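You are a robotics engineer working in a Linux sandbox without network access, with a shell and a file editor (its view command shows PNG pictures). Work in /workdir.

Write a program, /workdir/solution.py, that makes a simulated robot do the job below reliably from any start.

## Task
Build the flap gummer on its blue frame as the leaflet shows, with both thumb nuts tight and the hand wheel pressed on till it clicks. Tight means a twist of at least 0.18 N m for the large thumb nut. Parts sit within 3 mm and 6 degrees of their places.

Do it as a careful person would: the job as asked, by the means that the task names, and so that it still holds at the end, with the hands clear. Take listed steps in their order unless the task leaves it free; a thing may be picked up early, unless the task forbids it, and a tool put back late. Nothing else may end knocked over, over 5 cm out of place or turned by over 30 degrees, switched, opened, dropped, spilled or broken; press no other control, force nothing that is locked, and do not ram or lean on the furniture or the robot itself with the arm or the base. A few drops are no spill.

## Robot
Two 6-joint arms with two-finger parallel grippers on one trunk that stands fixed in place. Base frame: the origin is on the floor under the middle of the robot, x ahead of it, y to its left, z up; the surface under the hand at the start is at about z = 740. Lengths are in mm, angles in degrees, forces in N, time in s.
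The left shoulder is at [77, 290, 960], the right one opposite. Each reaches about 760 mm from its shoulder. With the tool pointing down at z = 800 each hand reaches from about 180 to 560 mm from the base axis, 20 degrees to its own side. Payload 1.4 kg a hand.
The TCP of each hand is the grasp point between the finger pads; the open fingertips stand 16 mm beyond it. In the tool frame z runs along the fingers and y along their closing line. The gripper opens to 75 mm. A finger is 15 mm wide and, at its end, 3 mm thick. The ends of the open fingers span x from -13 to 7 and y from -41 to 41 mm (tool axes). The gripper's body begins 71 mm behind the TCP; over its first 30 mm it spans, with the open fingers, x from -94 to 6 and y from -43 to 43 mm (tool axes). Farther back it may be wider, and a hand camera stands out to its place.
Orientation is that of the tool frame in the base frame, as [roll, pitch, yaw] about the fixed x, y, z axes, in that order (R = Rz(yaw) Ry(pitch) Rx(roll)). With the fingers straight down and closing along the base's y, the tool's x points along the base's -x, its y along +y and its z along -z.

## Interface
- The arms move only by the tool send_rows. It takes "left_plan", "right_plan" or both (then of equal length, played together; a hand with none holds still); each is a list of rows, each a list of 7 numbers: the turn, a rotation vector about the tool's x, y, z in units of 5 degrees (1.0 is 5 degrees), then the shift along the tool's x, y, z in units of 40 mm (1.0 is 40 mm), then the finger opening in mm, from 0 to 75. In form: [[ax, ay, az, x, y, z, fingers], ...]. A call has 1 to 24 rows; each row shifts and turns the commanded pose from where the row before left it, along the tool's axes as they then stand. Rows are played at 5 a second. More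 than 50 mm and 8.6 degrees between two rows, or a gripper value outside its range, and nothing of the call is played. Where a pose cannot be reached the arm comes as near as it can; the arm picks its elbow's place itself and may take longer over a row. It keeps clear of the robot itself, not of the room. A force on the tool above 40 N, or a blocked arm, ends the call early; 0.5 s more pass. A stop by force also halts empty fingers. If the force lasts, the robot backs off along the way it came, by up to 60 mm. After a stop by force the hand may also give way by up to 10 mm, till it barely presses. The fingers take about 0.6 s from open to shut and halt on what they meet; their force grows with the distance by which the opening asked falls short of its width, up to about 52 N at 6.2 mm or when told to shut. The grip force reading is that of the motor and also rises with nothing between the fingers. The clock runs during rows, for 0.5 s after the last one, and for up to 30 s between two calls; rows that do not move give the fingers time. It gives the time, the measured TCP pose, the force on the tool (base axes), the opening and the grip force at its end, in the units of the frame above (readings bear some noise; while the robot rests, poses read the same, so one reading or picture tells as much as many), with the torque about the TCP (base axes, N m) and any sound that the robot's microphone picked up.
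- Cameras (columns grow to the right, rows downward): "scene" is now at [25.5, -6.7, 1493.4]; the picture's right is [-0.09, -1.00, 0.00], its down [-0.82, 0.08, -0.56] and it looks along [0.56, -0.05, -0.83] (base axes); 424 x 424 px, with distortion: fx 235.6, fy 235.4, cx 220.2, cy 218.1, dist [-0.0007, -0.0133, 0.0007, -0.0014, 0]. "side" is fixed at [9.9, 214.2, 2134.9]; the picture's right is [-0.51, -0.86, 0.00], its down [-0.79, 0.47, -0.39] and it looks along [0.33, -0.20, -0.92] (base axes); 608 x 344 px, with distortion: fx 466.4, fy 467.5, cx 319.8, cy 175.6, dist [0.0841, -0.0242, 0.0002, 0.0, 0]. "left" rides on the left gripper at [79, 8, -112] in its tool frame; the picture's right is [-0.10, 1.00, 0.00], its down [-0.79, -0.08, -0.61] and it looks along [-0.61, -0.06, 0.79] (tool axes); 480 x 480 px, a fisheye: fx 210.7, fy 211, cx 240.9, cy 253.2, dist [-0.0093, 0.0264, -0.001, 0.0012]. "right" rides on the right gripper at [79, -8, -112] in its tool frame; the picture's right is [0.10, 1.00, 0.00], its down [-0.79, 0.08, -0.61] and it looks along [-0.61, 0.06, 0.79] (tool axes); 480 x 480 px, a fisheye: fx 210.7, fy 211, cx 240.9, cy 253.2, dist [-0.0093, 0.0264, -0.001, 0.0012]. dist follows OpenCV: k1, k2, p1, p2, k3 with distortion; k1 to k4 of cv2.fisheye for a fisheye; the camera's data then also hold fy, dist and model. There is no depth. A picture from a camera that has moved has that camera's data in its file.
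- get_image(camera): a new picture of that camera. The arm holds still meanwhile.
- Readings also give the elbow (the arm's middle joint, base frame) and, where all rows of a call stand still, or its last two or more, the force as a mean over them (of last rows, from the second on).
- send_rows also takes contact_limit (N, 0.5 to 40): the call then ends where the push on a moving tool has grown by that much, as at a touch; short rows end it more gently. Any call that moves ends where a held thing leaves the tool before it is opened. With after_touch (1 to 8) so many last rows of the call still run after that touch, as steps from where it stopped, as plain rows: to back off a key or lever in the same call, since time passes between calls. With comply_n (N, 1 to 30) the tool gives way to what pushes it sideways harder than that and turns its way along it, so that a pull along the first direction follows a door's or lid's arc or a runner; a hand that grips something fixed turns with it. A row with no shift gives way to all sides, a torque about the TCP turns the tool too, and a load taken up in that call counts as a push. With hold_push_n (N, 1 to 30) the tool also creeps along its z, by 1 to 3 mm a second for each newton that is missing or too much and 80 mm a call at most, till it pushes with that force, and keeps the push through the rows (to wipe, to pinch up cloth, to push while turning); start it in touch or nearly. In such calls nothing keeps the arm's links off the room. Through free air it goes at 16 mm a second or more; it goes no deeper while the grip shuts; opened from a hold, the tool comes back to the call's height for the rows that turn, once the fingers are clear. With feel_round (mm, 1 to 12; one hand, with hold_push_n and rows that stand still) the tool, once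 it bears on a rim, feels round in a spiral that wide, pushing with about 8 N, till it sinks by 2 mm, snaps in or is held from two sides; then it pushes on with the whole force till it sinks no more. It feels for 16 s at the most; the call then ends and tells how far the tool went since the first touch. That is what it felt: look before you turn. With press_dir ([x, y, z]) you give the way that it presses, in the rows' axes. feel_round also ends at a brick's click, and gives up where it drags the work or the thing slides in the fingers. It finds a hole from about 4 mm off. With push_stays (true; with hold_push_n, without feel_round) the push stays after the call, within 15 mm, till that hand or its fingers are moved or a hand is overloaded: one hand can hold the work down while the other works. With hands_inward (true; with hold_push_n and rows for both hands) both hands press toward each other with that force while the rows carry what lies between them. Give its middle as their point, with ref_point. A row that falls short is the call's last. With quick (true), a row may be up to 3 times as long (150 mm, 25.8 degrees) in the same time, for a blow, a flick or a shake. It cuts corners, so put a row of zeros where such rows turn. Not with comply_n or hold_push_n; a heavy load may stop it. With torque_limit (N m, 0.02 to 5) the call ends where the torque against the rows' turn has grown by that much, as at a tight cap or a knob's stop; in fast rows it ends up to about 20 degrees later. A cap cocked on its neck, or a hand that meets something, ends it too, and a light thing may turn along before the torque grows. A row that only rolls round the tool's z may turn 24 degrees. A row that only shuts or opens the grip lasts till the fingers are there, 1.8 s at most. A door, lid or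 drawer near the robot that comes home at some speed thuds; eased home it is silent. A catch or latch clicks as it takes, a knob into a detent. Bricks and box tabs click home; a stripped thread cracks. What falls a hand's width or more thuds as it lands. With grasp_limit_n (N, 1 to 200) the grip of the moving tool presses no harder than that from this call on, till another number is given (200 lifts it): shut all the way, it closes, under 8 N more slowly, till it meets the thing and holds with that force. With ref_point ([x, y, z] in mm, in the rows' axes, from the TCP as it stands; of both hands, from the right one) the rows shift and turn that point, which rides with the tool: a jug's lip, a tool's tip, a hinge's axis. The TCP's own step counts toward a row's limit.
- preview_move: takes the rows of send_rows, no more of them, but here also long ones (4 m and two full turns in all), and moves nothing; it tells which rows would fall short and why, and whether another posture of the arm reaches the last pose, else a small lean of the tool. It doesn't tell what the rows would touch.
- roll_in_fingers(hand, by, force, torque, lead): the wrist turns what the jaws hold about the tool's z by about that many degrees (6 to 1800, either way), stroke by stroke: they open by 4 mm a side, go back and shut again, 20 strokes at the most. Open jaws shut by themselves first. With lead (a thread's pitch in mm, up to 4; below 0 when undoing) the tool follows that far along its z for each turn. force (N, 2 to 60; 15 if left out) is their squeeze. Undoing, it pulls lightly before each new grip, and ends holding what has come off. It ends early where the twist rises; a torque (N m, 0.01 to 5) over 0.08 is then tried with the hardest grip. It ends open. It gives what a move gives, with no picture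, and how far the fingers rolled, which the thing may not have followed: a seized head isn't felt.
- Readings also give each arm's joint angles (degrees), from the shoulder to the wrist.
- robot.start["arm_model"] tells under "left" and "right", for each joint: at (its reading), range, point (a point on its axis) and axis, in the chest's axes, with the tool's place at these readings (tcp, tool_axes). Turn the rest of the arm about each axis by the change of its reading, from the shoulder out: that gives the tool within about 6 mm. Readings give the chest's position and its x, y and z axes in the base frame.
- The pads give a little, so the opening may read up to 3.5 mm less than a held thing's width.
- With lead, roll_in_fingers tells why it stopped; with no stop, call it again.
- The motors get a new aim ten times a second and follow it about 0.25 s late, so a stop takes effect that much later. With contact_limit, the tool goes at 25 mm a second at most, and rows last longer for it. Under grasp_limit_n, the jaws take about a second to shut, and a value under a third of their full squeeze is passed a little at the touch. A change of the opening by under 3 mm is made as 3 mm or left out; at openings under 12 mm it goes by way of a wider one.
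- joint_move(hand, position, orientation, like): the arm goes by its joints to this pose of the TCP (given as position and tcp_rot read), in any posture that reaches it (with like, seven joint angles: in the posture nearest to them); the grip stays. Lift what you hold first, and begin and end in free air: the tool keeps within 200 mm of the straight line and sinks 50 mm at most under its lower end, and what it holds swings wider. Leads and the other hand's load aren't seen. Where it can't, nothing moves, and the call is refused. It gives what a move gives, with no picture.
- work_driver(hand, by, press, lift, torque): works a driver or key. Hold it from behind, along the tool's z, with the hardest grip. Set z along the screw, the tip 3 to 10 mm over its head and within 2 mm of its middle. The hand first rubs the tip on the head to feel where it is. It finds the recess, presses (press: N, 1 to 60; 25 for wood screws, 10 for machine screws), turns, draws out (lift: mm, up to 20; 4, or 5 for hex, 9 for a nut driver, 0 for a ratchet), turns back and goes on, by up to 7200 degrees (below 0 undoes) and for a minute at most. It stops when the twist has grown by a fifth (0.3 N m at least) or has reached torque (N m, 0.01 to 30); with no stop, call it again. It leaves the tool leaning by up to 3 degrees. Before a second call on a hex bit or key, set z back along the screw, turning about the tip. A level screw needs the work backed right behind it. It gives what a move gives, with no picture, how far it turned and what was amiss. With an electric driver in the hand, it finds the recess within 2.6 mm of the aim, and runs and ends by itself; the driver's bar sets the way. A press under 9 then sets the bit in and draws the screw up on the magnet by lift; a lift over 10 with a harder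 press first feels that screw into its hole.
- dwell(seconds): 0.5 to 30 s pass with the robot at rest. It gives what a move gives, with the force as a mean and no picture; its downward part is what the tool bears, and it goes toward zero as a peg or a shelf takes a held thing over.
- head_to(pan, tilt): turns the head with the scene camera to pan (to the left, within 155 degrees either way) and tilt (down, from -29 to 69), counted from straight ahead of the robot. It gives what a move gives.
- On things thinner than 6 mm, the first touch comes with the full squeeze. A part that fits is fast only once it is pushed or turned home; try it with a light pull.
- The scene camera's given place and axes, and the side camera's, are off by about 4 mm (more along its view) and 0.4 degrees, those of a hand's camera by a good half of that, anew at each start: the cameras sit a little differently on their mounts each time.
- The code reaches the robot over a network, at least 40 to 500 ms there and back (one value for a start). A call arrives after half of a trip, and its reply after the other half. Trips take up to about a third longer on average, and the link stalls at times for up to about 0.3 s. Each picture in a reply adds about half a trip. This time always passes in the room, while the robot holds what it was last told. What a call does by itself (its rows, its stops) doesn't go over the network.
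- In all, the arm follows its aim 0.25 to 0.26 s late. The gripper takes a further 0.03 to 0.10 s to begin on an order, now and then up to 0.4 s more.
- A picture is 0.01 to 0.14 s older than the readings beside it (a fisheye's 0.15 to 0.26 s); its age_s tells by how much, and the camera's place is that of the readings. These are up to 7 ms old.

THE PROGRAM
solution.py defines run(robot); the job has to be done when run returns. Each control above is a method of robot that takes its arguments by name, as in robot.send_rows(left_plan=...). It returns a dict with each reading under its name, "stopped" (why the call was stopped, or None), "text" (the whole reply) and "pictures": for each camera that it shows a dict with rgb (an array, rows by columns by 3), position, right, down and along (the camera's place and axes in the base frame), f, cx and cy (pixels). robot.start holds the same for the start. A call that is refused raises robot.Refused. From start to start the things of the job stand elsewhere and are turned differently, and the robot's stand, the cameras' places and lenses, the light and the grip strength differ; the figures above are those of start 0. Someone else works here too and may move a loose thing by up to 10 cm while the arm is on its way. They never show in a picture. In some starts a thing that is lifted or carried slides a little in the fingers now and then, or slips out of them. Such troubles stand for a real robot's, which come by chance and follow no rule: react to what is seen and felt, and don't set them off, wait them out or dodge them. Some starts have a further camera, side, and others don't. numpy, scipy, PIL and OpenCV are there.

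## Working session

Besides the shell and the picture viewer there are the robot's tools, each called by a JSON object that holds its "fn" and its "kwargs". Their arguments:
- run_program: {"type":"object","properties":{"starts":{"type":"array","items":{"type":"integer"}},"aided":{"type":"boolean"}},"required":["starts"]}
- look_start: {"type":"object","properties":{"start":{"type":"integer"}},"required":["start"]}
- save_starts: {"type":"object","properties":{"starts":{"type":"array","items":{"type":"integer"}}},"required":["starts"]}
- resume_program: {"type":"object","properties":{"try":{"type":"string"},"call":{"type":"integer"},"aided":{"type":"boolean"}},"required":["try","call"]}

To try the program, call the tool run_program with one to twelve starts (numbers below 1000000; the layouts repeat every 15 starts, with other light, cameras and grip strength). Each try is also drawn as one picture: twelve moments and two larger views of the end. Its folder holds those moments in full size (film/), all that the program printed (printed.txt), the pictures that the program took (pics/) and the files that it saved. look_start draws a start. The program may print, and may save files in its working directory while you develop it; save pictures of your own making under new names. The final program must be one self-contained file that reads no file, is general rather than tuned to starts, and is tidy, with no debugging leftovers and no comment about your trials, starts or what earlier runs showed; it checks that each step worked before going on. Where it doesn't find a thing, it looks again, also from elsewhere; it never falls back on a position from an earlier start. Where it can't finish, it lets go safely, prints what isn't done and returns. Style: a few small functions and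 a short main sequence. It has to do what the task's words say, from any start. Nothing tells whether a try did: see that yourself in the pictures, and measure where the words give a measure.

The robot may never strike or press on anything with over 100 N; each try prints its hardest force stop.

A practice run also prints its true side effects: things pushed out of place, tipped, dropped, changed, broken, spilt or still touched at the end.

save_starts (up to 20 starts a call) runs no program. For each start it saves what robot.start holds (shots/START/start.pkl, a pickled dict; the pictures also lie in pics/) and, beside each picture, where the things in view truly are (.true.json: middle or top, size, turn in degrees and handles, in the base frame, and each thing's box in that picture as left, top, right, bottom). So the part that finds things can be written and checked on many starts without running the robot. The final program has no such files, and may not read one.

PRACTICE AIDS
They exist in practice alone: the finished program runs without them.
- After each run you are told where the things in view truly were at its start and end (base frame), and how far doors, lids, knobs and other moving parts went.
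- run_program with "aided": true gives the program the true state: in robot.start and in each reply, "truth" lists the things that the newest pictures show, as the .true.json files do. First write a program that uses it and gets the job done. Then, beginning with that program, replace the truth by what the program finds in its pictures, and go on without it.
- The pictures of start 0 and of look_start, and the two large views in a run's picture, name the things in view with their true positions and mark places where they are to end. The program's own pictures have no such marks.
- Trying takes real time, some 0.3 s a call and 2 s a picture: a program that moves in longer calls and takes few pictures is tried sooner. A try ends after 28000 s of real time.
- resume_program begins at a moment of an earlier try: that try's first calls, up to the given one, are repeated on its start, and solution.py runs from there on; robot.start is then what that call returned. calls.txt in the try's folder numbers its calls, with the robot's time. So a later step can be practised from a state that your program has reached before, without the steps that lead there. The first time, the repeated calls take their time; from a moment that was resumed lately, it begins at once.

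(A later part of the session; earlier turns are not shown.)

```bash
cd /workdir; cat src/g_handling.py src/h_survey.py
```

```text
# ---------------------------------------------------------------- handling parts

class Work:
    """The robot's hands and what is known about the bench."""

    def __init__(self, robot):
        self.hands, self.frame = [Hand(robot, "left"), Hand(robot, "right")], Thing("frame", on_bench(0, 0, 0))
        self.things, self.bench, self.tours = [self.frame], None, 0
        self.fitted, self.reserved, self.mishaps, self.lost, self.doubted = [], [], [], [], []

    @property
    def loose(self):
        return [thing for thing in self.besides(self.frame) if thing.kind in KINDS and not thing.on]

    def ready(self, kind):
        return [part for part in self.loose if part.kind == kind]

    def besides(self, *things):
        return [thing for thing in self.things if thing not in things]

    def forget(self, *parts):
        """Strikes out parts whose places are in doubt; they will be sought there first."""
        self.things = self.besides(*parts)
        self.lost += [(part.kind, part.place) for part in parts]

    def mishap(self):
        """Notes the pose of the hand that is at work as one to avoid, and gives that hand."""
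        hand = min(self.hands, key=lambda hand: hand.pose[2, 3])
        self.mishaps.append(hand.pose)
        hand.lead = np.zeros(6)
        return hand

    def trust(self, part):
        """Less than 1 where such a part was thought to lie before, and could not be taken."""
        return max(.5, .75 ** sum(kind == part.kind and norm(place - part.place) < 30 for kind, place in self.doubted))

    def in_frame(self, part):
        return (inv(self.frame.pose) @ part.pose)[:3, 3]


def lifted(tool, height):
    return shift(z=height - tool[2, 3]) @ tool


def park(work, hand):
    joints = np.array([60 * hand.side, -25, 15, -10, 0, 0.0])
    if np.abs(hand.joints - joints).max() > 8:
        cross(work, hand, hand.tool_at(joints))


def travel(work, hand, goal):
    """Takes a hand up, over everything and down to a pose, once the other hand is out of the way."""
    park(work, work.hands[hand.side > 0])
    cross(work, hand, goal)


def cross(work, hand, goal):
    start, load = hand.pose, carry(hand.held.local, hand.held.shape.points[::9]) if hand.held else np.zeros((1, 3))
    for height in max(start[2, 3], goal[2, 3]) + np.arange(0, 260, 20):
        over = np.linspace(*(hand.nearest(lifted(tool, height)) for tool in (start, goal)), 24)
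        points = np.hstack([hand.hull(over, max(hand.gap, hand.opening)), carry(hand.tool_at(over), load)])
        low, inner = points[points[..., 2] < BENCH + 150], hand.tool_at(over)[:, :2, 3]
        midway = (norm(low[:, :2] - inner[0]) > 130) & (norm(low[:, :2] - inner[-1]) > 130)
        if (clearance(points, work.besides(hand.held)).min() > 18 and points[..., 2].min() > BENCH + 50
                and not (work.bench and work.bench.at(work.bench.strange, low[midway]).any())):
            break
    hand.glide([*hand.way(start, lifted(start, height)), *over, *hand.way(lifted(goal, height), goal)])
    hand.jump(hand.aim)


def track(work, view, thing, spread, reach=0, guess=None):
    """Fits a thing in a view near where it is thought to be."""
    rigid = [part for part in work.fitted if part.kind in RIGID and thing is work.frame]
    shape, others = assembly(*rigid) if rigid else thing.shape, work.besides(thing, *rigid)
    guess, start = thing.pose if guess is None else guess, thing.pose
    spread = np.where(["roller" not in thing.kind, 1, KINDS[thing.kind].period, 1, 1, 1], spread, .01)
    try:
        if reach:
            guess = start = slide(view, shape, guess, reach, others)[0]
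        return refine(view, shape, guess, spread, others, start=start)
    except Trouble:
        return Fit(view, guess, 0, None)


def see_frame(work, view, reach=0):
    frame = work.frame
    guess, fits = levelled("frame", frame.pose), []
    for wider, yaw in ((reach, 0), (10, 0), (25, 0), *[(25 + yaw, s * yaw) for yaw in (5, 11, 17) for s in BOTH]):
        fits.append(track(work, view, frame, [1, 1, 3, 5, 5, 4], wider, guess @ pose(about("z", yaw))))
        if fits[-1].share > .38:
            break
    fit = max(fits, key=lambda fit: fit.share)
    if fit.share < .27:
        raise Trouble("the frame is not where it was")
    frame.put(fit.pose)


def see_held(work, view):
    """Measures how the held part lies in the fingers, which leave it free only along their pads. It is taken to have
    slipped only if that explains the picture much better. Of the wheel and of the small parts a picture tells neither
    the tilt nor the distance."""
    hand, part = view.hand, view.hand.held
    closing, start, fits = np.abs(part.local[1, :3]), part.local, []
    free = np.where([part.kind == "wheel", False, part.kind in SMALL], .04, 1)
    tilting = .2 if part.kind == "wiper" else .7 + .5 * free.min()
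    spread = np.r_[np.where(closing > .7, tilting, .7), free * np.where(closing > .7, .4, [3, 3, 1.5])]
    slips = [(0, 0, 0), (0, -5, 0), (0, 5, 0), (0, 0, 5), *[(s * tilt, 0, 0) for tilt in (6, 12, 19) for s in BOTH]]
    for tilt, along, down in slips[:None if free.min() == 1 else 4]:
        slid = free * (along * np.cross(closing, UP) - down * UP)
        part.local = inv(PAD) @ pose(about("y", tilt)) @ PAD @ start @ shift(*slid)
        fits.append(track(work, view, part, spread, guess=None if fits else hand.pose @ part.anchor))
        if fits[0].share > .55:
            break
    fit, part.local = max(fits, key=lambda fit: fit.share * (1.3 if fit is fits[0] else 1)), start
    if fit.share < .25:
        raise Trouble(f"the {part.kind} is not in the fingers as it was")
    part.put(fit.pose, hand, fit is not fits[0])


def see_lying(work, hand, part, reach):
    """Measures where a part lies, and which way round."""
    view, flips = hand.look(), (0, 180) if KINDS[part.kind].period == 360 and reach > 9 else (0,)
    spread = in_axes(part.pose, [1, 1, 6, reach / 2 + 1, reach / 2 + 1, 2.5])
    fit = max((track(work, view, part, spread, reach, pose(about("z", flip) @ part.pose[:3, :3], part.place)) for flip in flips),
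              key=lambda fit: fit.share)
    share = fit.share * min(1, .15 + bench_around(view, Thing(part.kind, fit.pose), work.besides(part)))
    if share < (.35 if norm((fit.pose - part.pose)[:2, 3]) < 25 else .45):
        raise Trouble(f"the {part.kind} is not where it was")
    part.put(fit.pose)


def along_sight(part, eye, rise):
    """Shifts a part till it lies that much higher, mostly along the line of sight, where a picture tells least."""
    ray = unit(part.place - eye)
    way = 25 * ray[2] * ray + UP
    part.put(shift(*way * rise / way[2]) @ part.pose, part.on)


def widest(work, part, tool, least, most):
    """The widest opening between these two that keeps the fingers well off all but the part."""
    gaps, others = range(int(min(most, 75)), int(least), -4), work.besides(part)
    return next((gap for gap in gaps if clearance(carry(tool, finger_points(gap)), others) > 6), min(least, 75))


def shut_on(hand, part, width):
    hand.grip(0, KINDS[part.kind].squeeze)
    if abs(hand.gap - width + 1.5) > 4 or not hand.gripping:
        raise Trouble(f"the fingers did not get the {part.kind}")
    hand.held, part.floor = part, 0


def close_in(hand, part, goal):
    """Brings the open fingers around a part. Where they reach down to the bench, its level corrects the part's place."""
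    def height(tool):
        return carry(tool, finger_points(round(hand.opening)))[:, 2].min() - part.corners[:, 2].min()

    bottom = carry(levelled(part.kind, part.pose), part.shape.corners)[:, 2].min()
    eye, touch = hand.eye, height(goal()) < 1.5 and bottom < BENCH + 2
    for _ in range(3):
        hand.move(shift(z=6 * touch) @ goal(), .3)
        hand.settle(goal(), goal()[:3, 3], np.array([2, 2, 2, 1.5, 1.5, 1.2]), touch, 3)
        if touch:
            hand.dip(hand.pose[:3, 3], height(hand.pose) + 8)
            if height(hand.pose) > 9:
                raise Trouble(f"the fingers do not get down beside the {part.kind}")
            along_sight(part, eye, height(hand.pose) - 2.2)
        if norm((hand.pose - goal())[:3, 3]) < 4:
            return


def pick(work, part, leg):
    """Takes a part up, unless it turns out to lie so differently that a new plan is due."""
    hand, grasp, expected = leg.hand, leg.grasp, part.pose
    approach = inv(part.pose) @ leg.source @ grasp.tool

    def goal():
        return pose((levelled(part.kind, part.pose) @ approach)[:3, :3], (part.pose @ approach)[:3, 3])

    hand.opening = 75
    travel(work, hand, shift(z=75) @ goal())
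    see_lying(work, hand, part, 20)
    off = difference(expected, part.pose)
    if norm(off[:3]) > 12 or norm(off[3:]) > 15 or hand.margin(goal()) < .5:
        part.put(levelled(part.kind, part.pose, part.floor))
        return False
    hand.opening = widest(work, part, goal(), leg.opening, min(grasp.width + 36, grasp.width * 3.6))
    try:
        hand.move(shift(z=part.corners[:, 2].max() + 22 - goal()[2, 3]) @ goal(), .6)
        see_lying(work, hand, part, 0)
    except Trouble:
        hand.move(shift(z=75) @ goal())
        see_lying(work, hand, part, 0)
    close_in(hand, part, goal)
    off = difference(hand.pose, goal()) * [0, 1, 0, 1, 0, 1]
    shut_on(hand, part, grasp.width)
    part.put(hand.pose @ nudge(off) @ inv(grasp.tool), hand)
    hand.move(shift(z=35) @ hand.pose, .6)
    return True


def reach_of(work, part):
    return min(norm((hand.shoulder - part.place)[:2]) for hand in work.hands)


def sliding_way(work, part, wish, distance):
    """The direction in which to slide a part, and where to press it, from its middle: into free room, partly along
    its length, and mostly so if it is narrow enough to topple."""
    sizes, ways = np.ptp(part.shape.corners, axis=0), about("z", np.arange(0, 360, 5))[:, :, 0]
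    axis = part.pose[:3, sizes.argmax()] * [1, 1, 0] * (sizes.max() > 50 and KINDS[part.kind].period > 0)
    room = work.bench.room([thing.corners for thing in work.besides(part) if thing.kind != "rest" or part.kind != "table"])
    free = sum(work.bench.at(room, carry(part.pose, part.shape.points) + far * ways[:, None]).min(1).clip(0, 12)
               for far in (.4 * distance, distance))
    way = ways[(ways @ wish + np.abs(ways @ axis) * (3.5 if sizes[2] > sizes[:2].min() else 1) + free / 12).argmax()]
    return way, axis * np.sign(axis @ way) * sizes.max() / 4


def draw_nearer(work, part):
    """Presses the shut fingertips on a part that cannot be gripped where it lies, or on the trough's floor, and
    slides it away; the table, right off its rest."""
    hand = min(work.hands, key=lambda hand: norm(hand.shoulder - part.place))
    inward = unit((hand.shoulder - part.place) * [1, 1, 0])
    distance = 140 if part.corners[:, 2].min() > BENCH + 7 else 60
    way, handle = sliding_way(work, part, inward * (1 if reach_of(work, part) > 600 else .2), distance)
    swing = np.degrees(np.arctan2(-inward[1], -inward[0]))

    def tools(turns):
        spot = np.r_[(part.corners.mean(0) + handle)[:2], part.corners[:, 2].max() + 2]
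        return pose(turns, spot - (part.kind == "trough") * (21 * UP + 8 * inward)) @ shift(z=-16)

    turns = np.array([about("z", swing) @ about("y", -tilt) @ about("z", spin) @ DOWN
                      for tilt in range(0, 62, 3) for spin in range(-110, 111, 10)])
    costs = strain(hand, tools(turns), 30) + 20 * turns[:, 2, 2]
    costs = [cost + crowding(work.bench, hand, tool, 0, work.besides(part), 1) if np.isfinite(cost) else cost
             for cost, tool in zip(costs, tools(turns))]
    if not np.isfinite(min(costs)):
        raise Trouble(f"the {part.kind} is out of reach")
    hand.opening, turned = 75, turns[np.argmin(costs)]
    travel(work, hand, shift(z=80) @ tools(turned))
    see_lying(work, hand, part, 20)
    hand.grip(0)
    lower(hand, shift(z=6) @ tools(turned))
    tip = (hand.pose @ shift(z=16))[:3, 3]
    hand.dip(tip, 14)
    part.put(part.pose, hand)
    hand.lead = hand.give(hand.joints, tip, 2 * way - 4 * UP)
    for stage in line(hand.pose, shift(*way * distance) @ hand.pose, 20):
        hand.move(lifted(stage, hand.pose[2, 3]), .15, False)
    part.put(levelled(part.kind, part.pose))
    part.floor, hand.lead = 0, np.zeros(6)
    hand.move(shift(z=50) @ hand.pose, .3, False)
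    hand.grip(75)
    see_lying(work, hand, part, 30)


def holding(hand, where):
    """The tool's pose that brings the held part to where."""
    return where @ inv(hand.held.local)


def release(hand, away=50 * UP, opening=None):
    """Stops pushing, opens the fingers, but not so far that they wedge themselves in, and takes them away."""
    hand.lead, hand.held, shut = np.zeros(6), None, hand.gap
    hand.grip(hand.opening, hand.squeeze)
    hand.grip(opening or min(75, shut + 20))
    if hand.gap < hand.opening - 1:
        hand.grip((shut + hand.gap) / 2)
    hand.move(shift(*away) @ hand.pose, .5, False)


def let_go(work, hand, on=None, away=40 * UP):
    part = hand.held
    part.put(part.pose, on)
    release(hand, away, widest(work, part, hand.pose, hand.gap + (5 if "roller" in part.kind else 8), hand.gap + 22))


def lower(hand, goal, free=True):
    """Goes to a pose in short stages, each of which makes up for the error of the one before."""
    for stage in line(hand.pose, goal, 24):
        hand.move(stage, .3, free)


def suits(work, hand, where):
    """Whether the held part can be brought to a pose, the way it now lies in the fingers."""
    tool, others = holding(hand, where), work.besides(hand.held)
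    return hand.margin(tool) > -2 and np.isfinite(crowding(work.bench, hand, tool, hand.gap, others, -6))


def resting_place(work, hand, source):
    """Where to set the held part down again: where the tool took it, if that still suits, or at a free place."""
    part = hand.held
    where = levelled(part.kind, source @ part.local)
    if "roller" in part.kind or suits(work, hand, where):
        return where
    places = np.vstack([place @ symmetries(part.kind) for place in free_places(work, part, [pose(where[:3, :3])])])
    costs = strain(hand, holding(hand, places), 30)
    return next((places[i] for i in np.argsort(costs)[:40] if suits(work, hand, places[i])), where)


def set_down(work, hand, where, anyhow=False):
    """Sets the held part on the bench, unless it meets something well above it. If it has tilted in the fingers
    and the hand has no room to right it, it is set down on an edge."""
    part, tool = hand.held, holding(hand, where)
    travel(work, hand, shift(z=30) @ tool)
    with contextlib.suppress(Trouble):
        see_held(work, hand.look())
    lows = [carry(way, part.shape.corners)[:, 2].min() for way in (where, tool @ part.local)]
    tilted = shift(z=lows[0] - lows[1]) @ tool @ part.local
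    where = next((way for way in (where, tilted) if suits(work, hand, way)), where)
    lower(hand, holding(hand, shift(z=8) @ where))
    hand.move(holding(hand, shift(z=-7) @ where), .2, False)
    if part.place[2] > where[2, 3] + 14 and not anyhow:
        work.bench.bare = work.bench.bare > work.bench.covered([part.corners], 30)
        raise Trouble(f"something is in the way of the {part.kind}")
    let_go(work, hand)
    part.put(levelled(part.kind, part.pose))


def line_up(work, hand, where, dip):
    """Brings the held part to a pose in the frame's axes, by what the camera sees of both."""
    turns = min(1.5, 45 / hand.held.shape.radius)
    for _ in range(2):
        view, before = hand.look(), hand.joints
        see_held(work, view)
        see_frame(work, view)
        goal = work.frame.pose @ where
        hand.settle(holding(hand, goal), goal[:3, 3], np.array([1.2, 1.2, turns, .6, .6, .6]), dip)
        if np.abs(hand.joints - before).max() < .7:
            break


def enter(work, hand, seat, gate, depth=5):
    """Lines the held part up over the mouth of a fit and lowers it in. If it catches, a large part is rubbed to
    and fro; then the likeliest place that is left is tried. The camera errs most along its line of sight."""
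    part, mouth, missed = hand.held, shift(z=gate - seat[2, 3]) @ seat, []
    offs, inside = np.mgrid[-4:4.1:.25, -4:4.1:.25, 0:1].reshape(3, -1).T, max(gate - depth, seat[2, 3] + 4)
    for _ in range(12 if part.kind in SMALL else 4):
        lower(hand, holding(hand, work.frame.pose @ shift(z=8) @ mouth))
        sight = unit((part.place - hand.eye) @ work.frame.pose[:3, :3] * [1, 1, 0])
        odds = (1 + (offs @ sight / 2) ** 2 + (offs @ np.cross(UP, sight) / 1.3) ** 2) ** -1.5
        for miss in missed:
            odds *= 1 - .6 * np.exp(-(norm(offs - miss) / 1.5) ** 2)
        aim = shift(*offs[odds.argmax()]) @ mouth
        line_up(work, hand, aim, True)
        hand.dip(part.place, work.in_frame(part)[2] - gate + 13)
        for push in (0, 2.5, -2.5):
            if part.kind not in SMALL and work.in_frame(part)[2] > inside:
                hand.lead = hand.give(hand.joints, part.place, push * work.frame.pose[:3, 1])
                hand.move(holding(hand, work.frame.pose @ shift(z=-13) @ aim), .2, False)
                hand.lead = np.zeros(6)
        if work.in_frame(part)[2] < inside:
            return
        if part.kind in SMALL and 2 - depth < (high := work.in_frame(part)[2] - gate) < 6.5:
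            along_sight(part, hand.eye, -high)
        missed += [offs[odds.argmax()], (work.in_frame(part) - mouth[:3, 3]) * [1, 1, 0]]
    raise Trouble(f"the {part.kind} does not go in")


def arrive(work, hand, where):
    """Brings the held part to a pose in the frame's axes, from afar."""
    travel(work, hand, holding(hand, work.frame.pose @ where))
    view = hand.look()
    see_held(work, view)
    see_frame(work, view, 12)


def sink(work, hand, seat):
    """Lowers the held part along its guides. One that jams is held loosely, so that it can right itself."""
    part, level, kind = hand.held, seat[2, 3], KINDS[hand.held.kind]
    for squeeze in (kind.squeeze, 7 + 3 * kind.weight):
        hand.squeeze = squeeze
        lower(hand, holding(hand, work.frame.pose @ shift(z=-5) @ seat), False)
        if work.in_frame(part)[2] < level + 2.5:
            return True
    if work.in_frame(part)[2] > level + max(5, .6 * (kind.gates[-1] - level)):
        hand.squeeze = kind.squeeze
        raise Trouble(f"the {part.kind} sticks on its way down")
    return False


def see_mounted(work, view, part, seat, heights):
    """Looks for a part at these heights over its seat. Gives by how much it is turned and shifted, if it shows."""
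    with contextlib.suppress(Trouble):
        see_frame(work, view)
    fits, tilts = [], np.where([KINDS[part.kind].period == 0, part.kind in SMALL], .3, 2)
    for height in heights:
        part.put(work.frame.pose @ shift(z=height) @ seat, work.frame)
        fits.append(track(work, view, part, [*tilts, 2, 1.2, 1.2, 2]))
    fit = max(fits, key=lambda fit: fit.share + (fit is fits[0]) * (.2 if fit.share > .5 else .1))
    part.put(work.frame.pose @ seat, work.frame)
    return np.r_[difference(part.pose, fit.pose)[:3], (fit.pose - part.pose)[:3, 3]] if fit.share > .22 else None


@contextlib.contextmanager
def may_slip(hand):
    """Passes over a trouble in which the held part has left the fingers; it may well have dropped into place."""
    try:
        yield
    except Trouble:
        if hand.gripping:
            raise


def mount(work, hand, seat):
    """Lowers the held part to its seat and lets go of it; if it does not sit well, takes it again and starts over.
    The table comes in from the front, under the caps."""
    part, frame, width = hand.held, work.frame, hand.gap + 1
    gates, level, local = KINDS[part.kind].gates, seat[2, 3], part.local
    mouth = shift(0, -16 * (part.kind == "table"), gates[0] - level) @ seat
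    arrive(work, hand, shift(z=30) @ mouth)
    if not suits(work, hand, frame.pose @ seat):
        raise Trouble(f"the {part.kind} has slid too far in the fingers")
    if part.kind == "table":
        lower(hand, holding(hand, frame.pose @ shift(z=8) @ mouth))
    for last in (False, False, False, True):
        sunk = False
        with may_slip(hand):
            for gate in gates:
                enter(work, hand, seat, gate)
            local, sunk = part.local, sink(work, hand, seat)
        let_go(work, hand, frame, (gates[0] + 15 - level) * UP)
        off = see_mounted(work, hand.look(), part, seat, (0, 6, 12, 20, 30))
        if off is None and not sunk:
            break
        if off is None or norm(off[:3]) < 4 and norm(off[3:] * [1, 1, .7 if part.kind in SMALL else 1]) < 5.5 or sunk and last:
            return
        try:
            lower(hand, frame.pose @ shift(z=max(0, off[5])) @ seat @ inv(local))
            shut_on(hand, part, width)
        except Trouble:
            release(hand)
            if see_mounted(work, hand.look(), part, seat, [0]) is None:
                break
            return
        part.put(hand.pose @ local, hand)
    raise Trouble(f"the {part.kind} does not sit at its place")


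# ---------------------------------------------------------------- looking over the bench

# Where the left hand looks from, and mirrored the right: swing and reach from the shoulder, tilt and turn of the tool.
TOUR = [(110, 340, 15, 0), (90, 300, 5, -20), (75, 440, 30, 0), (50, 330, 10, 30), (40, 470, 35, -10), (15, 330, 10, 0),
        (10, 480, 35, 45), (-10, 330, 5, 50), (-20, 480, 40, -10), (-25, 400, 20, -60), (-45, 470, 40, 20), (-55, 330, 10, -30)]


def glance(work, hand, swing, reach, tilt, spin):
    """A view from high over the bench."""
    around = about("z", swing)
    travel(work, hand, pose(around @ about("z", spin) @ about("y", -tilt) @ DOWN, hand.shoulder + around @ [reach, 0, -35]))
    return hand.look()


def look_at(work, place):
    """Views of a place from two sides, by the nearer hand."""
    hand = min(work.hands, key=lambda hand: norm(hand.shoulder - place))
    x, y, _ = place - hand.shoulder
    swing, reach = np.degrees(np.arctan2(y, x)), np.clip(np.hypot(x, y) - 40, 260, 570)
    return [glance(work, hand, swing + s * 2500 / reach, reach, (reach - 260) / 7, -s * 25) for s in BOTH]


def find_frame(work, views):
    """Finds the frame, and with its help the errors of the arms."""
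    for hand in work.hands:
        align_camera(hand, [view for view in views if view.hand is hand][:8])
    fits = frame_fits(views, work.fitted)
    work.frame.put(levelled("frame", fits[0].pose))
    calibrate(work.hands, [(work.frame, fits)])
    return [(work.frame, fits)]


def look_closer(work, tops, found):
    """Goes through the weak sightings and the unexplained spots for what is still missing."""
    bench, ways = work.bench, {kind: stances(kind)[:None if work.mishaps or work.tours > 1 else 1] for kind in KINDS}
    work.things = things = work.besides(*[part for part in work.loose if part.shape.radius < 45 and bench.around(part.corners) < .7])
    found = found + [identify(tops, kind, place, things, ways[kind]) for kind in KINDS if missing(things, kind)
                     for place in bench.spots(tops, things) + [place for lost, place in work.lost if lost == kind][-5:]]
    tried, visited = [], [np.zeros(3)]
    for support, kind, fits in sorted(found, key=lambda item: -item[0]):
        new = newcomer(things, kind, fits)
        if new and support > .15 and len(visited) < 8 and min(norm(hand.shoulder - new.place) for hand in work.hands) < 840:
            if norm(visited - new.place).min() > 60:
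                visited.append(new.place)
                tops += [TopView(view) for view in look_at(work, new.place)]
            share, _, fits = identify(tops, kind, new.place, things, ways[kind])
            tried.append((share * min(1, bench.around(new.corners) + .3) ** 2, kind, fits))
            add_things(work, tried, .42)
    add_things(work, tried, .3)


def survey(work):
    """Looks over the whole bench and finds all that is not yet mounted."""
    views, aside = [], (0, 8, -8)[work.tours % 3]
    work.tours += 1
    for hand in work.hands:
        hand.opening = 75
        views += [glance(work, hand, (swing + aside) * hand.side, reach, tilt, (spin + 2 * aside) * hand.side)
                  for swing, reach, tilt, spin in TOUR]
    seen, tops = find_frame(work, views), [TopView(view) for view in views]
    work.forget(*work.loose)
    things, work.bench = work.things, Bench(tops, work.frame)
    found = sightings(tops, work.bench, [kind for kind in KINDS if missing(things, kind) and kind != "brass roller"], things)
    calibrate(work.hands, seen + add_things(work, found, .45) + add_furniture(work, tops))
    work.bench.account_for(tops, things)
    look_closer(work, tops, found)
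    add_furniture(work, tops)
    work.bench.account_for(tops, work.things)


def search_plates(work, tops, kind, place):
    """Looks for a small part that may have landed on some other thing near a place."""
    grid, best = np.mgrid[-96:97:32, -64:65:32].reshape(2, -1).T, (.5, None)
    for thing in [thing for thing in work.things if thing.kind in PLATES]:
        plate = thing.shape.solids[0].corners.max(0)
        for spot in carry(thing.pose, np.insert(grid[(np.abs(grid) < plate[:2]).all(1)] * 1.0, 2, plate[2], 1)):
            if norm((spot - place)[:2]) < 150:
                share, _, fits = identify(tops, kind, spot, work.things, stances(kind), floor := spot[2] - BENCH)
                if share > best[0]:
                    best = share, Thing(kind, levelled(kind, fits[0].pose, floor), floor)
    work.things += filter(None, best[1:])


def search(work, kind, place):
    """Looks for a lost part around a place."""
    tops = [TopView(view) for view in look_at(work, place)]
    places = [spot for spot in (place, *work.bench.spots(tops, work.things)) if norm((spot - place)[:2]) < 220]
    found = [identify(tops, kind, spot, work.things, stances(kind)) for spot in places]
    if not add_things(work, found + sightings(tops, work.bench, [kind], work.things), .38) and SHAPES[kind].radius < 45:
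        search_plates(work, tops, kind, place)


def take_stock(work, kind):
    """Surveys the bench, each time from other places, till a loose part of this kind is found."""
    for _ in range(3):
        with contextlib.suppress(Trouble):
            survey(work)
            for place in [thing.place for thing in work.things if thing.kind in PLATES and work.doubted]:
                if not work.ready(kind):
                    search(work, kind, place)
            if work.ready(kind):
                return
    raise Unfinished(f"the {kind} is not to be found")
```

```bash
cd /workdir; cat src/b_things.py src/i_frame.py src/k_main.py
```

```text
# ---------------------------------------------------------------- the kit

# count: how many there are. rest: the height of the shape's origin when it lies ready. level, colour: where in the
# shape it is sought, and what shows there. period: the turn after which it looks the same (0: round). weight: in N.
# grips: the usual one first. gates: the heights in the frame at which it enters a fit. squeeze: the grip's force.
Kind = collections.namedtuple("Kind", "count rest level colour period weight grips gates squeeze", defaults=(0, (), (), FIRM))
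# The axis that the fingers close along, the width there, the height of the pads, the lowest level for the fingertips,
# how far along the part they may be from its middle, and where across it they close.
Grip = collections.namedtuple("Grip", "axis width height lowest reach across", defaults=(0, 0))
KINDS = {
    "frame": Kind(1, 0, 21.8, "blue", 360),
    "block": Kind(4, 0, 15, "bronze", 180, .8, [Grip("x", 20.6, 24, 1), Grip("y", 26.6, 24, 1)], [106]),
    "trough": Kind(1, 0, 22.8, "steel", 180, 1, [Grip("y", 50, 14, 6, 60), Grip("x", 2.5, 18, 13, 0, 75)], [110, 78, 28]),
    "brass roller": Kind(1, 25, 0, "brass", 360, 5.3, [Grip("y", 34, -2, -12, 20)], [114, 85]),
    "wiper": Kind(1, 0, 6.6, "yellow", 360, 1.5, [Grip("y", 8.2, 15, 13, 40)], [103, 59]),
    "red roller": Kind(1, 25, 0, "red", 180, 1.5, [Grip("y", 27.8, -1, -12, 40)], [118]),
    "cap": Kind(2, 0, 8.4, "steel", 180, .6, [Grip("y", 57.8, 4, 0), Grip("x", 22, 4, 0, 18)], [138, 120]),
    "buffer": Kind(2, 0, 9.3, "black", 0, 0, [Grip("y", 18, 4, 0)], [138], 11),
    "nut": Kind(2, 0, 12.1, "brass", 0, .4, [Grip("y", 25, 6, 0)], [138.7]),
    "wheel": Kind(1, 0, 23, "black", 0, .5, [Grip("y", 54, 19, 2)]),
    "table": Kind(1, 14, 5.8, "cream", 180, .7, [Grip("y", 56, 3, -1, 66)], [83.6]),
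    "fence": Kind(2, 0, 15.6, "orange", 180, .2, [Grip("y", 51.6, 6, 0), Grip("x", 14, 6, 0, 16)], [83.6]),
}
# Parts so small that a picture does not tell how far away they are.
SMALL = ("cap", "buffer", "nut", "fence")
# Parts that sit on the frame without play, and so help to tell where it is.
RIGID = ("block", "cap", "nut", "table")
# Things whose first solid is a plate, on which a part may land.
PLATES = ("table", "trough", "rack", "frame")
# How the parts may come to lie after a fall, as turns of their shapes.
FALLS = {"block": [(90, 0, 0), (0, 90, 0), (180, 0, 0)], "fence": [(0, 90, 0)], "buffer": [(90, 0, 0)],
         "nut": [(90, 0, 0), (180, 0, 0)], "wheel": [(40, 0, 0), (180, 0, 0)], "table": [(0, 0, 0)],
         "brass roller": [(0, 0, 0)], "red roller": [(0, 0, 0)]}
# The leaflet's steps: each part with its seat in the frame's axes.
STEPS = [
    *[("block", shift(s * 90, 15.4, 45.5)) for s in BOTH],
    ("trough", shift(0, 15.4, 23)),
    ("brass roller", shift(0, 15.4, 54.5)),
    ("wiper", shift(0, 53.3, 48.5)),
    *[("block", shift(s * 90, 15.4, 76.5)) for s in BOTH],
    ("red roller", shift(0, 15.4, 85.5)),
    *[("cap", shift(s * 90, 15.4, 108.5)) for s in BOTH],
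    *[("buffer", shift(s * 90, 35.4, 117.2)) for s in BOTH],
    *[("nut", shift(s * 90, 35.4, 127)) for s in BOTH],
    ("wheel", pose(about("y", 90), (106, 15.4, 54.5))),
    ("table", shift(0, -37.1, 64)),
    *[("fence", shift(s * 66, -37.1, 69.8)) for s in BOTH],
]


class Thing:
    """A thing on the bench or on a floor above it, or one that rides on a hand or on the frame."""

    def __init__(self, kind, where, floor=0):
        self.kind, self.shape, self.floor = kind, SHAPES[kind], floor
        self.put(where)

    @property
    def pose(self):
        return self.on.pose @ self.local if self.on else self.local

    @property
    def place(self):
        return self.pose[:3, 3]

    @property
    def corners(self):
        return carry(self.pose, self.shape.corners)

    def put(self, where, on=None, anchored=True):
        """Notes the thing's pose. Later measurements are drawn toward the last one that was anchored."""
        self.on, self.local = on, inv(on.pose) @ where if on else where
        self.anchor = self.local if anchored else self.anchor


@functools.lru_cache(1)
def assembly(*parts):
    """The shape of the frame with these parts on it."""
    solids = [Solid(*np.split(carry(part.local, solid.corners), 2), list(COLOURS)[solid.colour])
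              for part in parts for solid in part.shape.solids]
    return Shape(*SHAPES["frame"].solids, *solids, step=2.5)


@functools.lru_cache
def symmetries(kind):
    """The turns that leave a part as it was."""
    period = KINDS[kind].period or 15
    rolls = np.arange(0, 360, 15) if "roller" in kind else [0]
    return pose(about("z", np.arange(0, 360, period))[:, None] @ about("x", rolls)).reshape(-1, 4, 4)


def alike(kind, where, wanted):
    """Of the poses that are as good as where, the one that is turned most like wanted."""
    poses = where @ symmetries(kind)
    return poses[(poses * wanted)[:, :3, :3].sum((1, 2)).argmax()]


def stances(kind):
    """The ways a thing may rest on the bench; in the first it lies ready."""
    shape, fallen = SHAPES[kind], [turn(fall) for fall in FALLS.get(kind, ())]
    return [shift(z=KINDS[kind].rest), *[pose(r, [*-r[:2] @ shape.middle, -(shape.corners @ r[2]).min()]) for r in fallen]]


def levelled(kind, where, floor=0):
    """The pose of a thing at rest that is nearest to a measured one. In doubt a roller is on its rack."""
    ways = (np.array(stances(kind))[:, None] @ symmetries(kind)).reshape(-1, 4, 4)
    flat = where @ inv(ways)
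    yaws = np.degrees(np.arctan2(flat[:, 1, 0] - flat[:, 0, 1], flat[:, 0, 0] + flat[:, 1, 1]))
    poses = shift(z=floor) @ on_bench(0, 0, yaws) @ ways
    poses[:, :2, 3] = where[:2, 3]
    return poses[(norm(difference(where, poses)) - ("roller" in kind) * .6 * poses[:, 2, 3]).argmin()]


# ---------------------------------------------------------------- bringing the frame within reach

OUTLINE = np.array([(x, y, 0) for x in range(-105, 106, 15) for y in range(-70, 71, 14) if abs(x) == 105 or abs(y) == 70])
# The room that the hand wheel needs, and the friction of the frame on the bench: its force and its lever.
APRON = np.mgrid[105:171:13, -25:56:16, 0:1].reshape(3, -1).T
DRAG, LEVER = 19.0, 107.0
# The frame is towed in straight strokes by one of its pins, which is free to turn between the fingers.
PULLS = [(shift(s * x, y, z), heading) for s in BOTH for x, y, z in ((66, -51.1, 77), (90, 35.4, 123))
         for heading in range(0, 360, 20)]
Tow = collections.namedtuple("Tow", "cost effort path strokes")


def trailing(pin, heading):
    """The frame's poses, in the axes of the first, while a pin is drawn along a straight line."""
    path, step = [np.eye(4)], about("z", heading) @ [20, 0, 0]
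    for _ in range(6):
        at = (path[-1] @ pin)[:3, 3]
        lever = (at - path[-1][:3, 3]) * [1, 1, 0]
        swing = about("z", np.degrees(np.cross(lever, step)[2] / (LEVER ** 2 + lever @ lever)))
        path.append(pose(swing, at + step) @ shift(*-at) @ path[-1])
    return path


def swept(path, margin):
    """The frame's corners along a path, and with a margin at its end."""
    return [*carry(np.array(path), OUTLINE), carry(path[-1], OUTLINE + margin * np.sign(OUTLINE)), carry(path[-1], APRON)]


def in_the_way(work, path):
    chart = work.bench.covered(swept(path, 14), 12)
    return [part for part in work.loose if part.kind not in ("brass roller", "red roller", "table")
            and work.bench.at(chart, part.corners).any()]


def from_shoulders(work, places):
    return (places[..., None, :] - [hand.shoulder for hand in work.hands]) * [1, 1, 0]


def awkwardness(work, sites, room):
    """A rough cost of building at these sites: seats far from the shoulders or near the trunk, the hand wheel's end
    turned away, the rollers' hand too far off, and too little room around."""
    kinds, seats = zip(*STEPS)
    places = carry(sites, np.array(seats)[:, :3, 3])
    rays = from_shoulders(work, places)
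    reach, wheel = norm(rays), kinds.index("wheel")
    away = np.einsum("...ij,...j->...i", unit(rays[..., wheel, :, :]), sites[..., :3, 0])
    side = norm(from_shoulders(work, next(part.place for part in work.loose if part.kind == "brass roller"))).argmin()
    return (np.maximum(reach.min(-1) - 455, 0) @ [.2 if kind == "nut" else .015 for kind in kinds]
            + np.maximum(290 - places[..., 0].min(-1), 0) / 4
            + (40 * np.maximum(away + .1, 0) + np.maximum(reach[..., wheel, :] - 500, 0) / 6).min(-1)
            + np.maximum(reach[..., kinds.index("brass roller"), side] - 540, 0) / 5
            + 20 * np.exp(-work.bench.at(room, carry(sites, OUTLINE)).min(-1) / 10))


def hindrance(work, site):
    """What the seats cost beyond the least with the frame here. The rollers cannot be set down on their way."""
    things, costs = [Thing("frame", site), *[thing for thing in work.things if thing.kind in ("rack", "rest")]], []
    for kind, seat in STEPS:
        goal = seat_station(work, kind, site @ seat, things)
        sources = [start_station(work, part) for part in work.loose if part.kind == kind and "roller" in kind]
        costs.append(route(*sources or [goal], goal)[0] - (22 if kind == "wheel" else 16))
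    return np.clip(costs, 0, 200).sum() / 2


def distinct(tows):
    """The cheapest of the tows that end at about the same site, the cheapest first."""
    cells = {}
    for tow in sorted(tows, key=lambda tow: tow.cost):
        cells.setdefault(tuple((tow.path[-1][:2, [0, 3]] // [.25, 50]).ravel()), tow)
    return list(cells.values())


def tows(work):
    """Ways to tow the frame, from none to several strokes."""
    bench, start = work.bench, levelled("frame", work.frame.pose)
    fixed = [thing.corners for thing in work.things if thing.kind in ("rack", "rest", "table")]
    room, lane, litter = bench.room(fixed), bench.room(fixed, False), bench.covered([part.corners for part in work.loose], 12)
    least = min(15, bench.at(lane, carry(start, OUTLINE)).min())
    pins, paths = np.array([[pin] for pin, _ in PULLS]), np.array([trailing(*pull) for pull in PULLS])
    found = beam = [Tow(awkwardness(work, start, room), 0, [start], [])]
    for _ in range(7):
        longer = []
        for tow in beam:
            ways = tow.path[-1] @ paths
            outlines, grips = carry(ways, OUTLINE), (ways @ pins)[..., :3, 3]
            able = (bench.at(lane, outlines).min(-1) >= least) & (norm(from_shoulders(work, grips)).min(-1) < 640) & (grips[..., 0] > 260)
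            efforts = tow.effort + 4 + np.cumsum(np.where(able, .15 + .3 * bench.at(litter, outlines).any(-1), np.inf), 1)
            costs = efforts + awkwardness(work, ways, room)
            longer += [Tow(costs[i, n], efforts[i, n], [*tow.path, *ways[i, 1:n + 1]], [*tow.strokes, (pins[i, 0], ways[i, :n + 1])])
                       for i, n in np.argwhere(costs < tow.cost + 15) if n in (2, 4, 6)]
        beam = distinct(longer)[:80]
        found = found + beam
    return found[0], distinct(found[1:])


def tow_hold(work, pin, path):
    """The best hand for a stroke, and its tool's pose at the start; or None."""
    places, choices = (path @ pin)[:, :3, 3], []
    for hand, yaw, tilt in itertools.product(work.hands, range(0, 360, 15), range(-40, 51, 10)):
        tools = pose(about("z", yaw) @ about("y", -tilt) @ DOWN, places) @ PAD
        if np.isfinite(cost := strain(hand, tools, 30).max()):
            cost += max(yielding(hand, tool, (DRAG + 2) * unit(places[-1] - places[0])) for tool in tools[[0, -1]])
            choices.append((cost + unlucky(work, tools).max(), hand, tools))
    for cost, hand, tools in sorted(choices, key=lambda choice: choice[0]):
        rooms = (crowding(work.bench, hand, tool, 26, [Thing("frame", where), *work.besides(work.frame)], 2)
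                 for tool, where in zip(tools[::2], path[::2]))
        if np.isfinite(cost) and np.isfinite(sum(rooms)):
            return hand, tools[0]


def choose_tow(work):
    """The tow after which the frame is best put together."""
    stay, others = tows(work)
    best = stay.cost + hindrance(work, stay.path[0]), stay
    for tow in others[:40]:
        cost = tow.cost + 1.5 * len(in_the_way(work, tow.path))
        if cost < best[0] and (cost := cost + hindrance(work, tow.path[-1])) < best[0] and tow_hold(work, *tow.strokes[0]):
            best = cost, tow
    return best[1]


def take_pin(work, hand, hold):
    """Shuts the fingers on a pin; hold is the tool's pose in the frame's axes."""
    hand.opening = 26
    travel(work, hand, shift(z=60) @ work.frame.pose @ hold)
    see_frame(work, hand.look(), 15)
    hand.move(shift(z=30) @ work.frame.pose @ hold, .5)
    see_frame(work, hand.look())
    goal = work.frame.pose @ hold
    lower(hand, goal)
    hand.settle(goal, goal[:3, 3], np.array([3, 3, 3, 1.2, 1.2, 1.5]), tries=3)
    hand.grip(0)


def drag(work, hand, pin, path):
    """Tows the frame by the gripped pin, leading the soft joints by what the friction takes."""
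    start, learned = hand.pose, np.zeros(6)
    for before, after in [*zip(path, path[1:]), path[-2:], path[-2:]]:
        if not hand.gripping:
            raise Trouble("the pin is not between the fingers")
        step = np.r_[(after - before)[:3, 3], LEVER * np.radians(difference(before, after)[2])]
        goal = shift(*((after - path[0]) @ pin)[:3, 3]) @ start
        joints = hand.nearest(goal)
        hand.lead = learned + hand.give(joints, goal[:3, 3], DRAG * unit(step)[:3])
        hand.glide([joints], .3, False)
        learned = np.clip(learned + .4 * (joints - hand.joints), -8, 8)
        work.frame.put(shift(*(hand.pose - goal)[:2, 3]) @ after)


def pull(work, pin, path):
    """Tows the frame by one stroke and looks where it has got to."""
    hand, tool = tow_hold(work, pin, path) or (None, None)
    if hand:
        try:
            take_pin(work, hand, inv(path[0]) @ tool)
            drag(work, hand, pin, levelled("frame", work.frame.pose) @ inv(path[0]) @ path)
        except Trouble:
            work.mishap()
        release(hand, 70 * UP)
        see_frame(work, hand.look(), 20)


def clear_way(work, path):
    """Sets aside the loose parts that lie on this path of the frame, or beside its end."""
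    for part in sorted(in_the_way(work, path), key=lambda part: norm(part.place)):
        with contextlib.suppress(Trouble):
            if part in work.things:
                set_aside(work, part, path[-1])


def bring_frame(work):
    """Clears a way and tows the frame to where the hands can work on it."""
    for _ in range(12):
        tow = choose_tow(work)
        work.reserved = swept(tow.path, 25)
        if not tow.strokes:
            break
        clear_way(work, tow.path)
        try:
            pull(work, *tow.strokes[0])
        except Trouble:
            take_stock(work, "brass roller")
    work.reserved = swept([work.frame.pose], 25)


# ---------------------------------------------------------------- the job

TRIES = 14


def recover(work, part, trouble, leg=None):
    """After a mishap: puts a part that is still held back where it came from, or else looks for it."""
    print(f"Trying again, since {trouble}.")
    hand, place = work.mishap(), part.place
    if hand.held and hand.gripping:
        with contextlib.suppress(Trouble):
            hand.move(shift(z=max(0, BENCH + 150 - part.corners[:, 2].min())) @ hand.pose, .5, False)
            return set_down(work, hand, resting_place(work, hand, leg.source @ leg.grasp.tool), True)
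    work.forget(part)
    work.doubted.append((part.kind, place))
    release(hand)
    search(work, part.kind, place)


def take_along(work, part, legs):
    """Takes a part along the first of its legs, to a free place or to its seat; tells whether it got there."""
    leg = legs[0]
    seat = inv(work.frame.pose) @ leg.target
    try:
        if not pick(work, part, leg):
            return False
        if len(legs) > 1:
            set_down(work, leg.hand, leg.target)
        else:
            {"nut": screw_on, "wheel": press_on}.get(part.kind, mount)(work, leg.hand, seat)
            work.fitted.append(part)
        return True
    except (Trouble, ValueError, leg.hand.robot.Refused) as trouble:
        recover(work, part, trouble, leg)
        return False


def set_aside(work, part, site):
    """Moves a part to a free place from which it is easily mounted once the frame stands at this site."""
    for _ in range(3):
        legs = plan(work, part, seat_station(work, part.kind, site @ dict(STEPS)[part.kind], []), False)[1]
        if not legs or take_along(work, part, legs) or part not in work.things:
            return


def advance(work, kind, seat, attempt):
    """Brings the handiest part of a kind one move nearer to its seat; tells whether it is mounted."""
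    plans = [(*plan(work, part, seat_station(work, kind, work.frame.pose @ seat, work.besides(part))), part)
             for part in work.ready(kind)]
    if not plans:
        return take_stock(work, kind)
    _, legs, part = min(plans, key=lambda item: (not item[2].floor, item[0]))
    fussy = reach_of(work, part) > 600 and kind in ("cap", "nut", "trough", "table") and attempt < 3
    if "roller" not in kind and route(*[start_station(work, part)] * 2)[0] > (30 if fussy else 70):
        try:
            return draw_nearer(work, part)
        except Trouble as trouble:
            return recover(work, part, trouble)
    if not legs:
        clear_way(work, [work.frame.pose])
        return take_stock(work, kind)
    return take_along(work, part, legs) and len(legs) == 1


def deliver(work, kind, seat):
    for attempt in range(TRIES):
        with contextlib.suppress(Trouble, ValueError):
            if advance(work, kind, seat, attempt):
                return
    raise Unfinished(f"the {kind} could not be fitted")


def withdraw(work, hand):
    """Opens a hand and takes it out of the way."""
    with contextlib.suppress(Trouble):
        if hand.opening == 0:
            release(hand)
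        hand.opening = 75
        park(work, hand)


def run(robot):
    work, steps = Work(robot), list(STEPS)
    try:
        take_stock(work, "brass roller")
        bring_frame(work)
        while steps:
            deliver(work, *steps[0])
            del steps[0]
    except (Trouble, Unfinished, ValueError, robot.Refused) as reason:
        print(f"Stopping, since {reason}. Not fitted: {', '.join(kind for kind, _ in steps)}.")
    for hand in sorted(work.hands, key=lambda hand: hand.pose[2, 3]):
        withdraw(work, hand)
```

```bash
cd /workdir; cat /tmp/t10.py; echo ------; cat /tmp/t9.py; echo -----; cat dev/mk.sh; cat src/j_fasten.py
```

```text
from ckt import *
import S
np.set_printoptions(precision=1,suppress=True,linewidth=200)
w=ck(116,7);p=w.ready('block')[0];print(p.pose[:3].round(2),w.in_frame(p))
st=start_station(w,p);print('self',route(st,st)[0])
ok=[]
for pair in range(2*len(st.grasps)):
    for pl in range(len(st.poses)):
        c0=st.best()[pl,pair];c=st.check(pl,pair)[2]
        if np.isfinite(c0): g=st.grasps[pair%len(st.grasps)];ok.append((pair//len(st.grasps),g.width,round(np.degrees(np.arccos(-g.tool[2,2]))),g.cost,pl,round(c0),c.round()))
print([tuple(map(float,o)) for o in ok if np.isfinite(o[-1])][:14],len(ok))
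goal=seat_station(w,'block',w.frame.pose@STEPS[6][1],w.besides(p))
up=free_station(w,p,stances('block')[:1]);print('via up',route(start_station(w,p),up)[0],route(up,goal)[0])
for i in (1,2,3):
    f=free_station(w,p,stances('block')[i:i+1]);r=route(start_station(w,p),f,up,goal);print(i,r[0],[showleg(l)[:40] for l in r[1]])
------
from ckt import *
from show import *
import S
np.set_printoptions(precision=0,suppress=True,linewidth=200)
def go(run,n,back,kind,place,tag):
    D,L=looks(run);wd=next(d for d in D if d[0]=='world' and d[1]>=n);w=ck(int(run[-3:]),tag)
    w.things=[Thing(k,p) for k,p,on in wd[2]];w.frame=w.things[0];w.bench.__dict__=wd[3]
    tops=[TopView(mkview(*L[k])) for k in sorted(L) if n-back<k<=n];place=np.array(place,float)
    sp=w.bench.spots(tops,w.things);print(run,len(tops),'views; spots near',[s[:2] for s in sp if norm((s-place)[:2])<70],'of',len(sp),'around',w.bench.around(place[None],44,68).round(2))
    for off in ((0,0),(20,0),(-20,0),(0,20),(0,-20)):
        share,_,fits=identify(tops,kind,place+[*off,0],w.things,stances(kind))
        if fits:
            new=Thing(kind,levelled(kind,fits[0].pose))
            print('  ',off,'%.2f'%share,['%.2f'%f.share for f in fits],new.place,new.pose[2,:3],'overlap',[t.kind for t in w.things if t.kind in KINDS and overlap(new,t)],'around %.2f %.2f'%(w.bench.around(new.corners),bench_around(fits[0].view,new,w.things)))
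            if share>.4: break
a=sys.argv[1:];go(a[0],int(a[1]),int(a[2]),a[3],eval(a[4]),int(a[5]))
-----
#!/bin/bash
# usage: dev/mk.sh [extra files]  -> solution.py = src/*.py + extra
cd /workdir; cat src/[a-y]_*.py "$@" > solution.py; cat src/[a-y]_*.py > dev/S.py; python3 -m py_compile solution.py


# ---------------------------------------------------------------- thumb nuts and hand wheel

# The twist, in N m, that counts as tight: well over what is asked, since the joints' friction is in the reading.
TIGHT = .36


def sweep(hand, axis, tool):
    """The tool's poses in a clockwise turn about the z axis of a pose, as far as the arm follows."""
    tools = axis @ pose(about("z", -np.arange(0, 240, 5))) @ inv(axis) @ tool
    return tools[:max(2, np.argmin(np.r_[strain(hand, tools, 5) < 9, False]))]


def longest_sweep(work, nut):
    """The hand and the poses for the longest free turn of a nut; a slight tilt keeps the wrist over the stud."""
    sweeps = []
    for hand, yaw, tilt in itertools.product(work.hands, range(0, 360, 5), (0, 6, 12, 20, 30)):
        tools = sweep(hand, nut.pose, nut.pose @ pose(about("z", yaw) @ about("y", -tilt) @ DOWN, 6 * UP) @ PAD)
        sweeps.append((len(tools) - abs(tilt - 12) / 4 - 2 * unlucky(work, tools).max(), hand, tools))
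    for _, hand, tools in sorted(sweeps, key=lambda item: -item[0]):
        if len(tools) > 4 and all(np.isfinite(crowding(work.bench, hand, tool, 45, work.besides(nut), -2)) for tool in tools[::4]):
            return hand, tools
    raise Trouble("there is no room to turn the nut")


def twist(hand, tools):
    """Turns what the fingers hold, pressing lightly. Gives the torque at the end."""
    hand.lead = hand.give(hand.joints, tools[0, :3, 3], -4 * UP)
    hand.glide(hand.joints_for(tools[1:]), 1.25, False)
    hand.lead = np.zeros(6)
    return hand.reply[hand.name + "_wrist_torque"][2]


def tighten(hand, tools):
    """Turns the nut with a firm grip, a little at a time, till it is tight or the stroke ends."""
    hand.grip(0)
    return any(twist(hand, tools[first:first + 13]) > TIGHT for first in range(0, len(tools) - 1, 12))


def turn_down(work, nut, seat):
    """Turns a nut that is on its stud, stroke by stroke, till it is tight; gently as long as it runs free."""
    frame, height, torque = work.frame, 6.5, 0
    nut.put(frame.pose @ seat, frame)
    hand, tools = longest_sweep(work, nut)
    stroke, hand.opening = inv(frame.pose) @ tools, 45
    travel(work, hand, shift(z=35) @ tools[0])
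    see_frame(work, hand.look(), 10)
    lower(hand, frame.pose @ stroke[0])
    for _ in range(1400 // len(stroke)):
        off = see_mounted(work, hand.look(), nut, seat, (height, 0, 3, 7))
        if off is None:
            raise Trouble("the nut is not on its stud")
        height, tools = off[5], frame.pose @ stroke
        hand.settle(tools[0], nut.place, np.array([2, 2, 4, 1.2, 1.2, 2]), tries=2)
        if norm((hand.pose - tools[0])[:3, 3]) > 8:
            raise Trouble("the fingers do not get down to the nut")
        if height > 4.2 and torque < .1:
            hand.grip(0, 20)
            torque = twist(hand, tools)
        elif tighten(hand, tools):
            return release(hand)
        hand.grip(45)
        hand.glide(hand.joints_for(tools[norm(hand.joints_for(tools) - hand.joints).argmin()::-1]), 1.25)
        hand.jump(hand.aim)
    raise Trouble("the nut does not get tight")


def screw_on(work, hand, seat):
    """Sets the held nut on its stud and screws it down. One that sinks right over the stud is upside down."""
    nut, gate = hand.held, KINDS["nut"].gates[0]
    arrive(work, hand, shift(z=gate + 30 - seat[2, 3]) @ seat)
    with may_slip(hand):
        enter(work, hand, seat, gate, 3.2)
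        hand.dip(nut.place, 4)
        if work.in_frame(nut)[2] < seat[2, 3] + 3:
            nut.put(nut.pose @ pose(about("y", 180), (0, 0, nut.shape.high[2])), hand)
            raise Trouble("the nut is upside down")
    with contextlib.suppress(Trouble):
        twist(hand, sweep(hand, pose(place=nut.place), hand.pose))
    let_go(work, hand, work.frame, 30 * UP)
    for _ in range(3):
        with contextlib.suppress(Trouble):
            return turn_down(work, nut, seat)
        release(work.mishap())
    turn_down(work, nut, seat)


def push_home(hand, goal, way):
    """Pushes what the fingers hold along a direction, harder and harder, till it snaps in."""
    start, hand.heard = pose(goal[:3, :3], hand.pose[:3, 3]), ""
    for force in range(4, 29, 4):
        hand.lead = hand.give(hand.joints, hand.held.place, force * way)
        hand.move(shift(*way * ((hand.pose - start)[:3, 3] @ way + 2)) @ start, .1, False)
        if "snap" in hand.heard or "click" in hand.heard:
            return True
    return False


def feel_height(work, hand, seat):
    """Lets the held wheel's hub down on the shaft's end, which tells how high it truly is."""
    wheel, resting = hand.held, shift(6, 0, 12.2) @ seat
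    lower(hand, holding(hand, work.frame.pose @ shift(z=15) @ resting))
    line_up(work, hand, resting, True)
    for _ in range(4):
        before = wheel.place[2]
        hand.dip(wheel.place, 10)
        if before - wheel.place[2] < 4.5:
            return along_sight(wheel, hand.eye, resting[2, 3] - work.in_frame(wheel)[2])
    raise Trouble("the wheel's hub does not meet the shaft")


def thread(work, hand, seat):
    """Rubs the held wheel's hub up and down the shaft's end; tells whether it slid over it."""
    wheel, frame = hand.held, work.frame
    for out, rise in ((19, 18), (18, 0)):
        lower(hand, holding(hand, frame.pose @ shift(out, 0, rise) @ seat))
    hand.settle(holding(hand, frame.pose @ shift(17) @ seat), wheel.place, np.array([1.5, 1.5, 1.5, .6, .6, .6]))
    for rise in (0, 0, 5, -5, 8, -8, 0):
        hand.lead = hand.give(hand.joints, wheel.place, -3 * frame.pose[:3, 0])
        out = work.in_frame(wheel)[0] - seat[0, 3]
        hand.move(holding(hand, frame.pose @ shift(min(out - 2, 13), 0, rise) @ seat), .06, False)
        if (off := work.in_frame(wheel) - seat[:3, 3])[0] < 9:
            return norm(off[1:]) < 5
    return False


def press_on(work, hand, seat):
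    """Slides the held hand wheel on to the roller's shaft and presses till it clicks. A push that fails tilts the
    wheel in the fingers, so that it has to be taken anew."""
    frame, threaded = work.frame, False
    arrive(work, hand, shift(25, 0, 35) @ seat)
    for attempt, aside in enumerate((0, -2, 2, 0, -3.5, 3.5, -1, 1, -5, 5)):
        if attempt % 3 == 0:
            feel_height(work, hand, seat)
        with contextlib.suppress(Trouble):
            threaded = thread(work, hand, shift(y=aside) @ seat)
            if threaded and push_home(hand, holding(hand, frame.pose @ seat), -frame.pose[:3, 0]):
                return let_go(work, hand, frame, frame.pose[:3, :3] @ [30, 0, 30])
        if not hand.gripping:
            break
        hand.lead = np.zeros(6)
        for rise in (work.in_frame(hand.held)[2] - seat[2, 3], 30):
            lower(hand, holding(hand, frame.pose @ shift(22, 0, rise) @ seat), False)
        if threaded:
            break
    raise Trouble("the hand wheel does not click")
```

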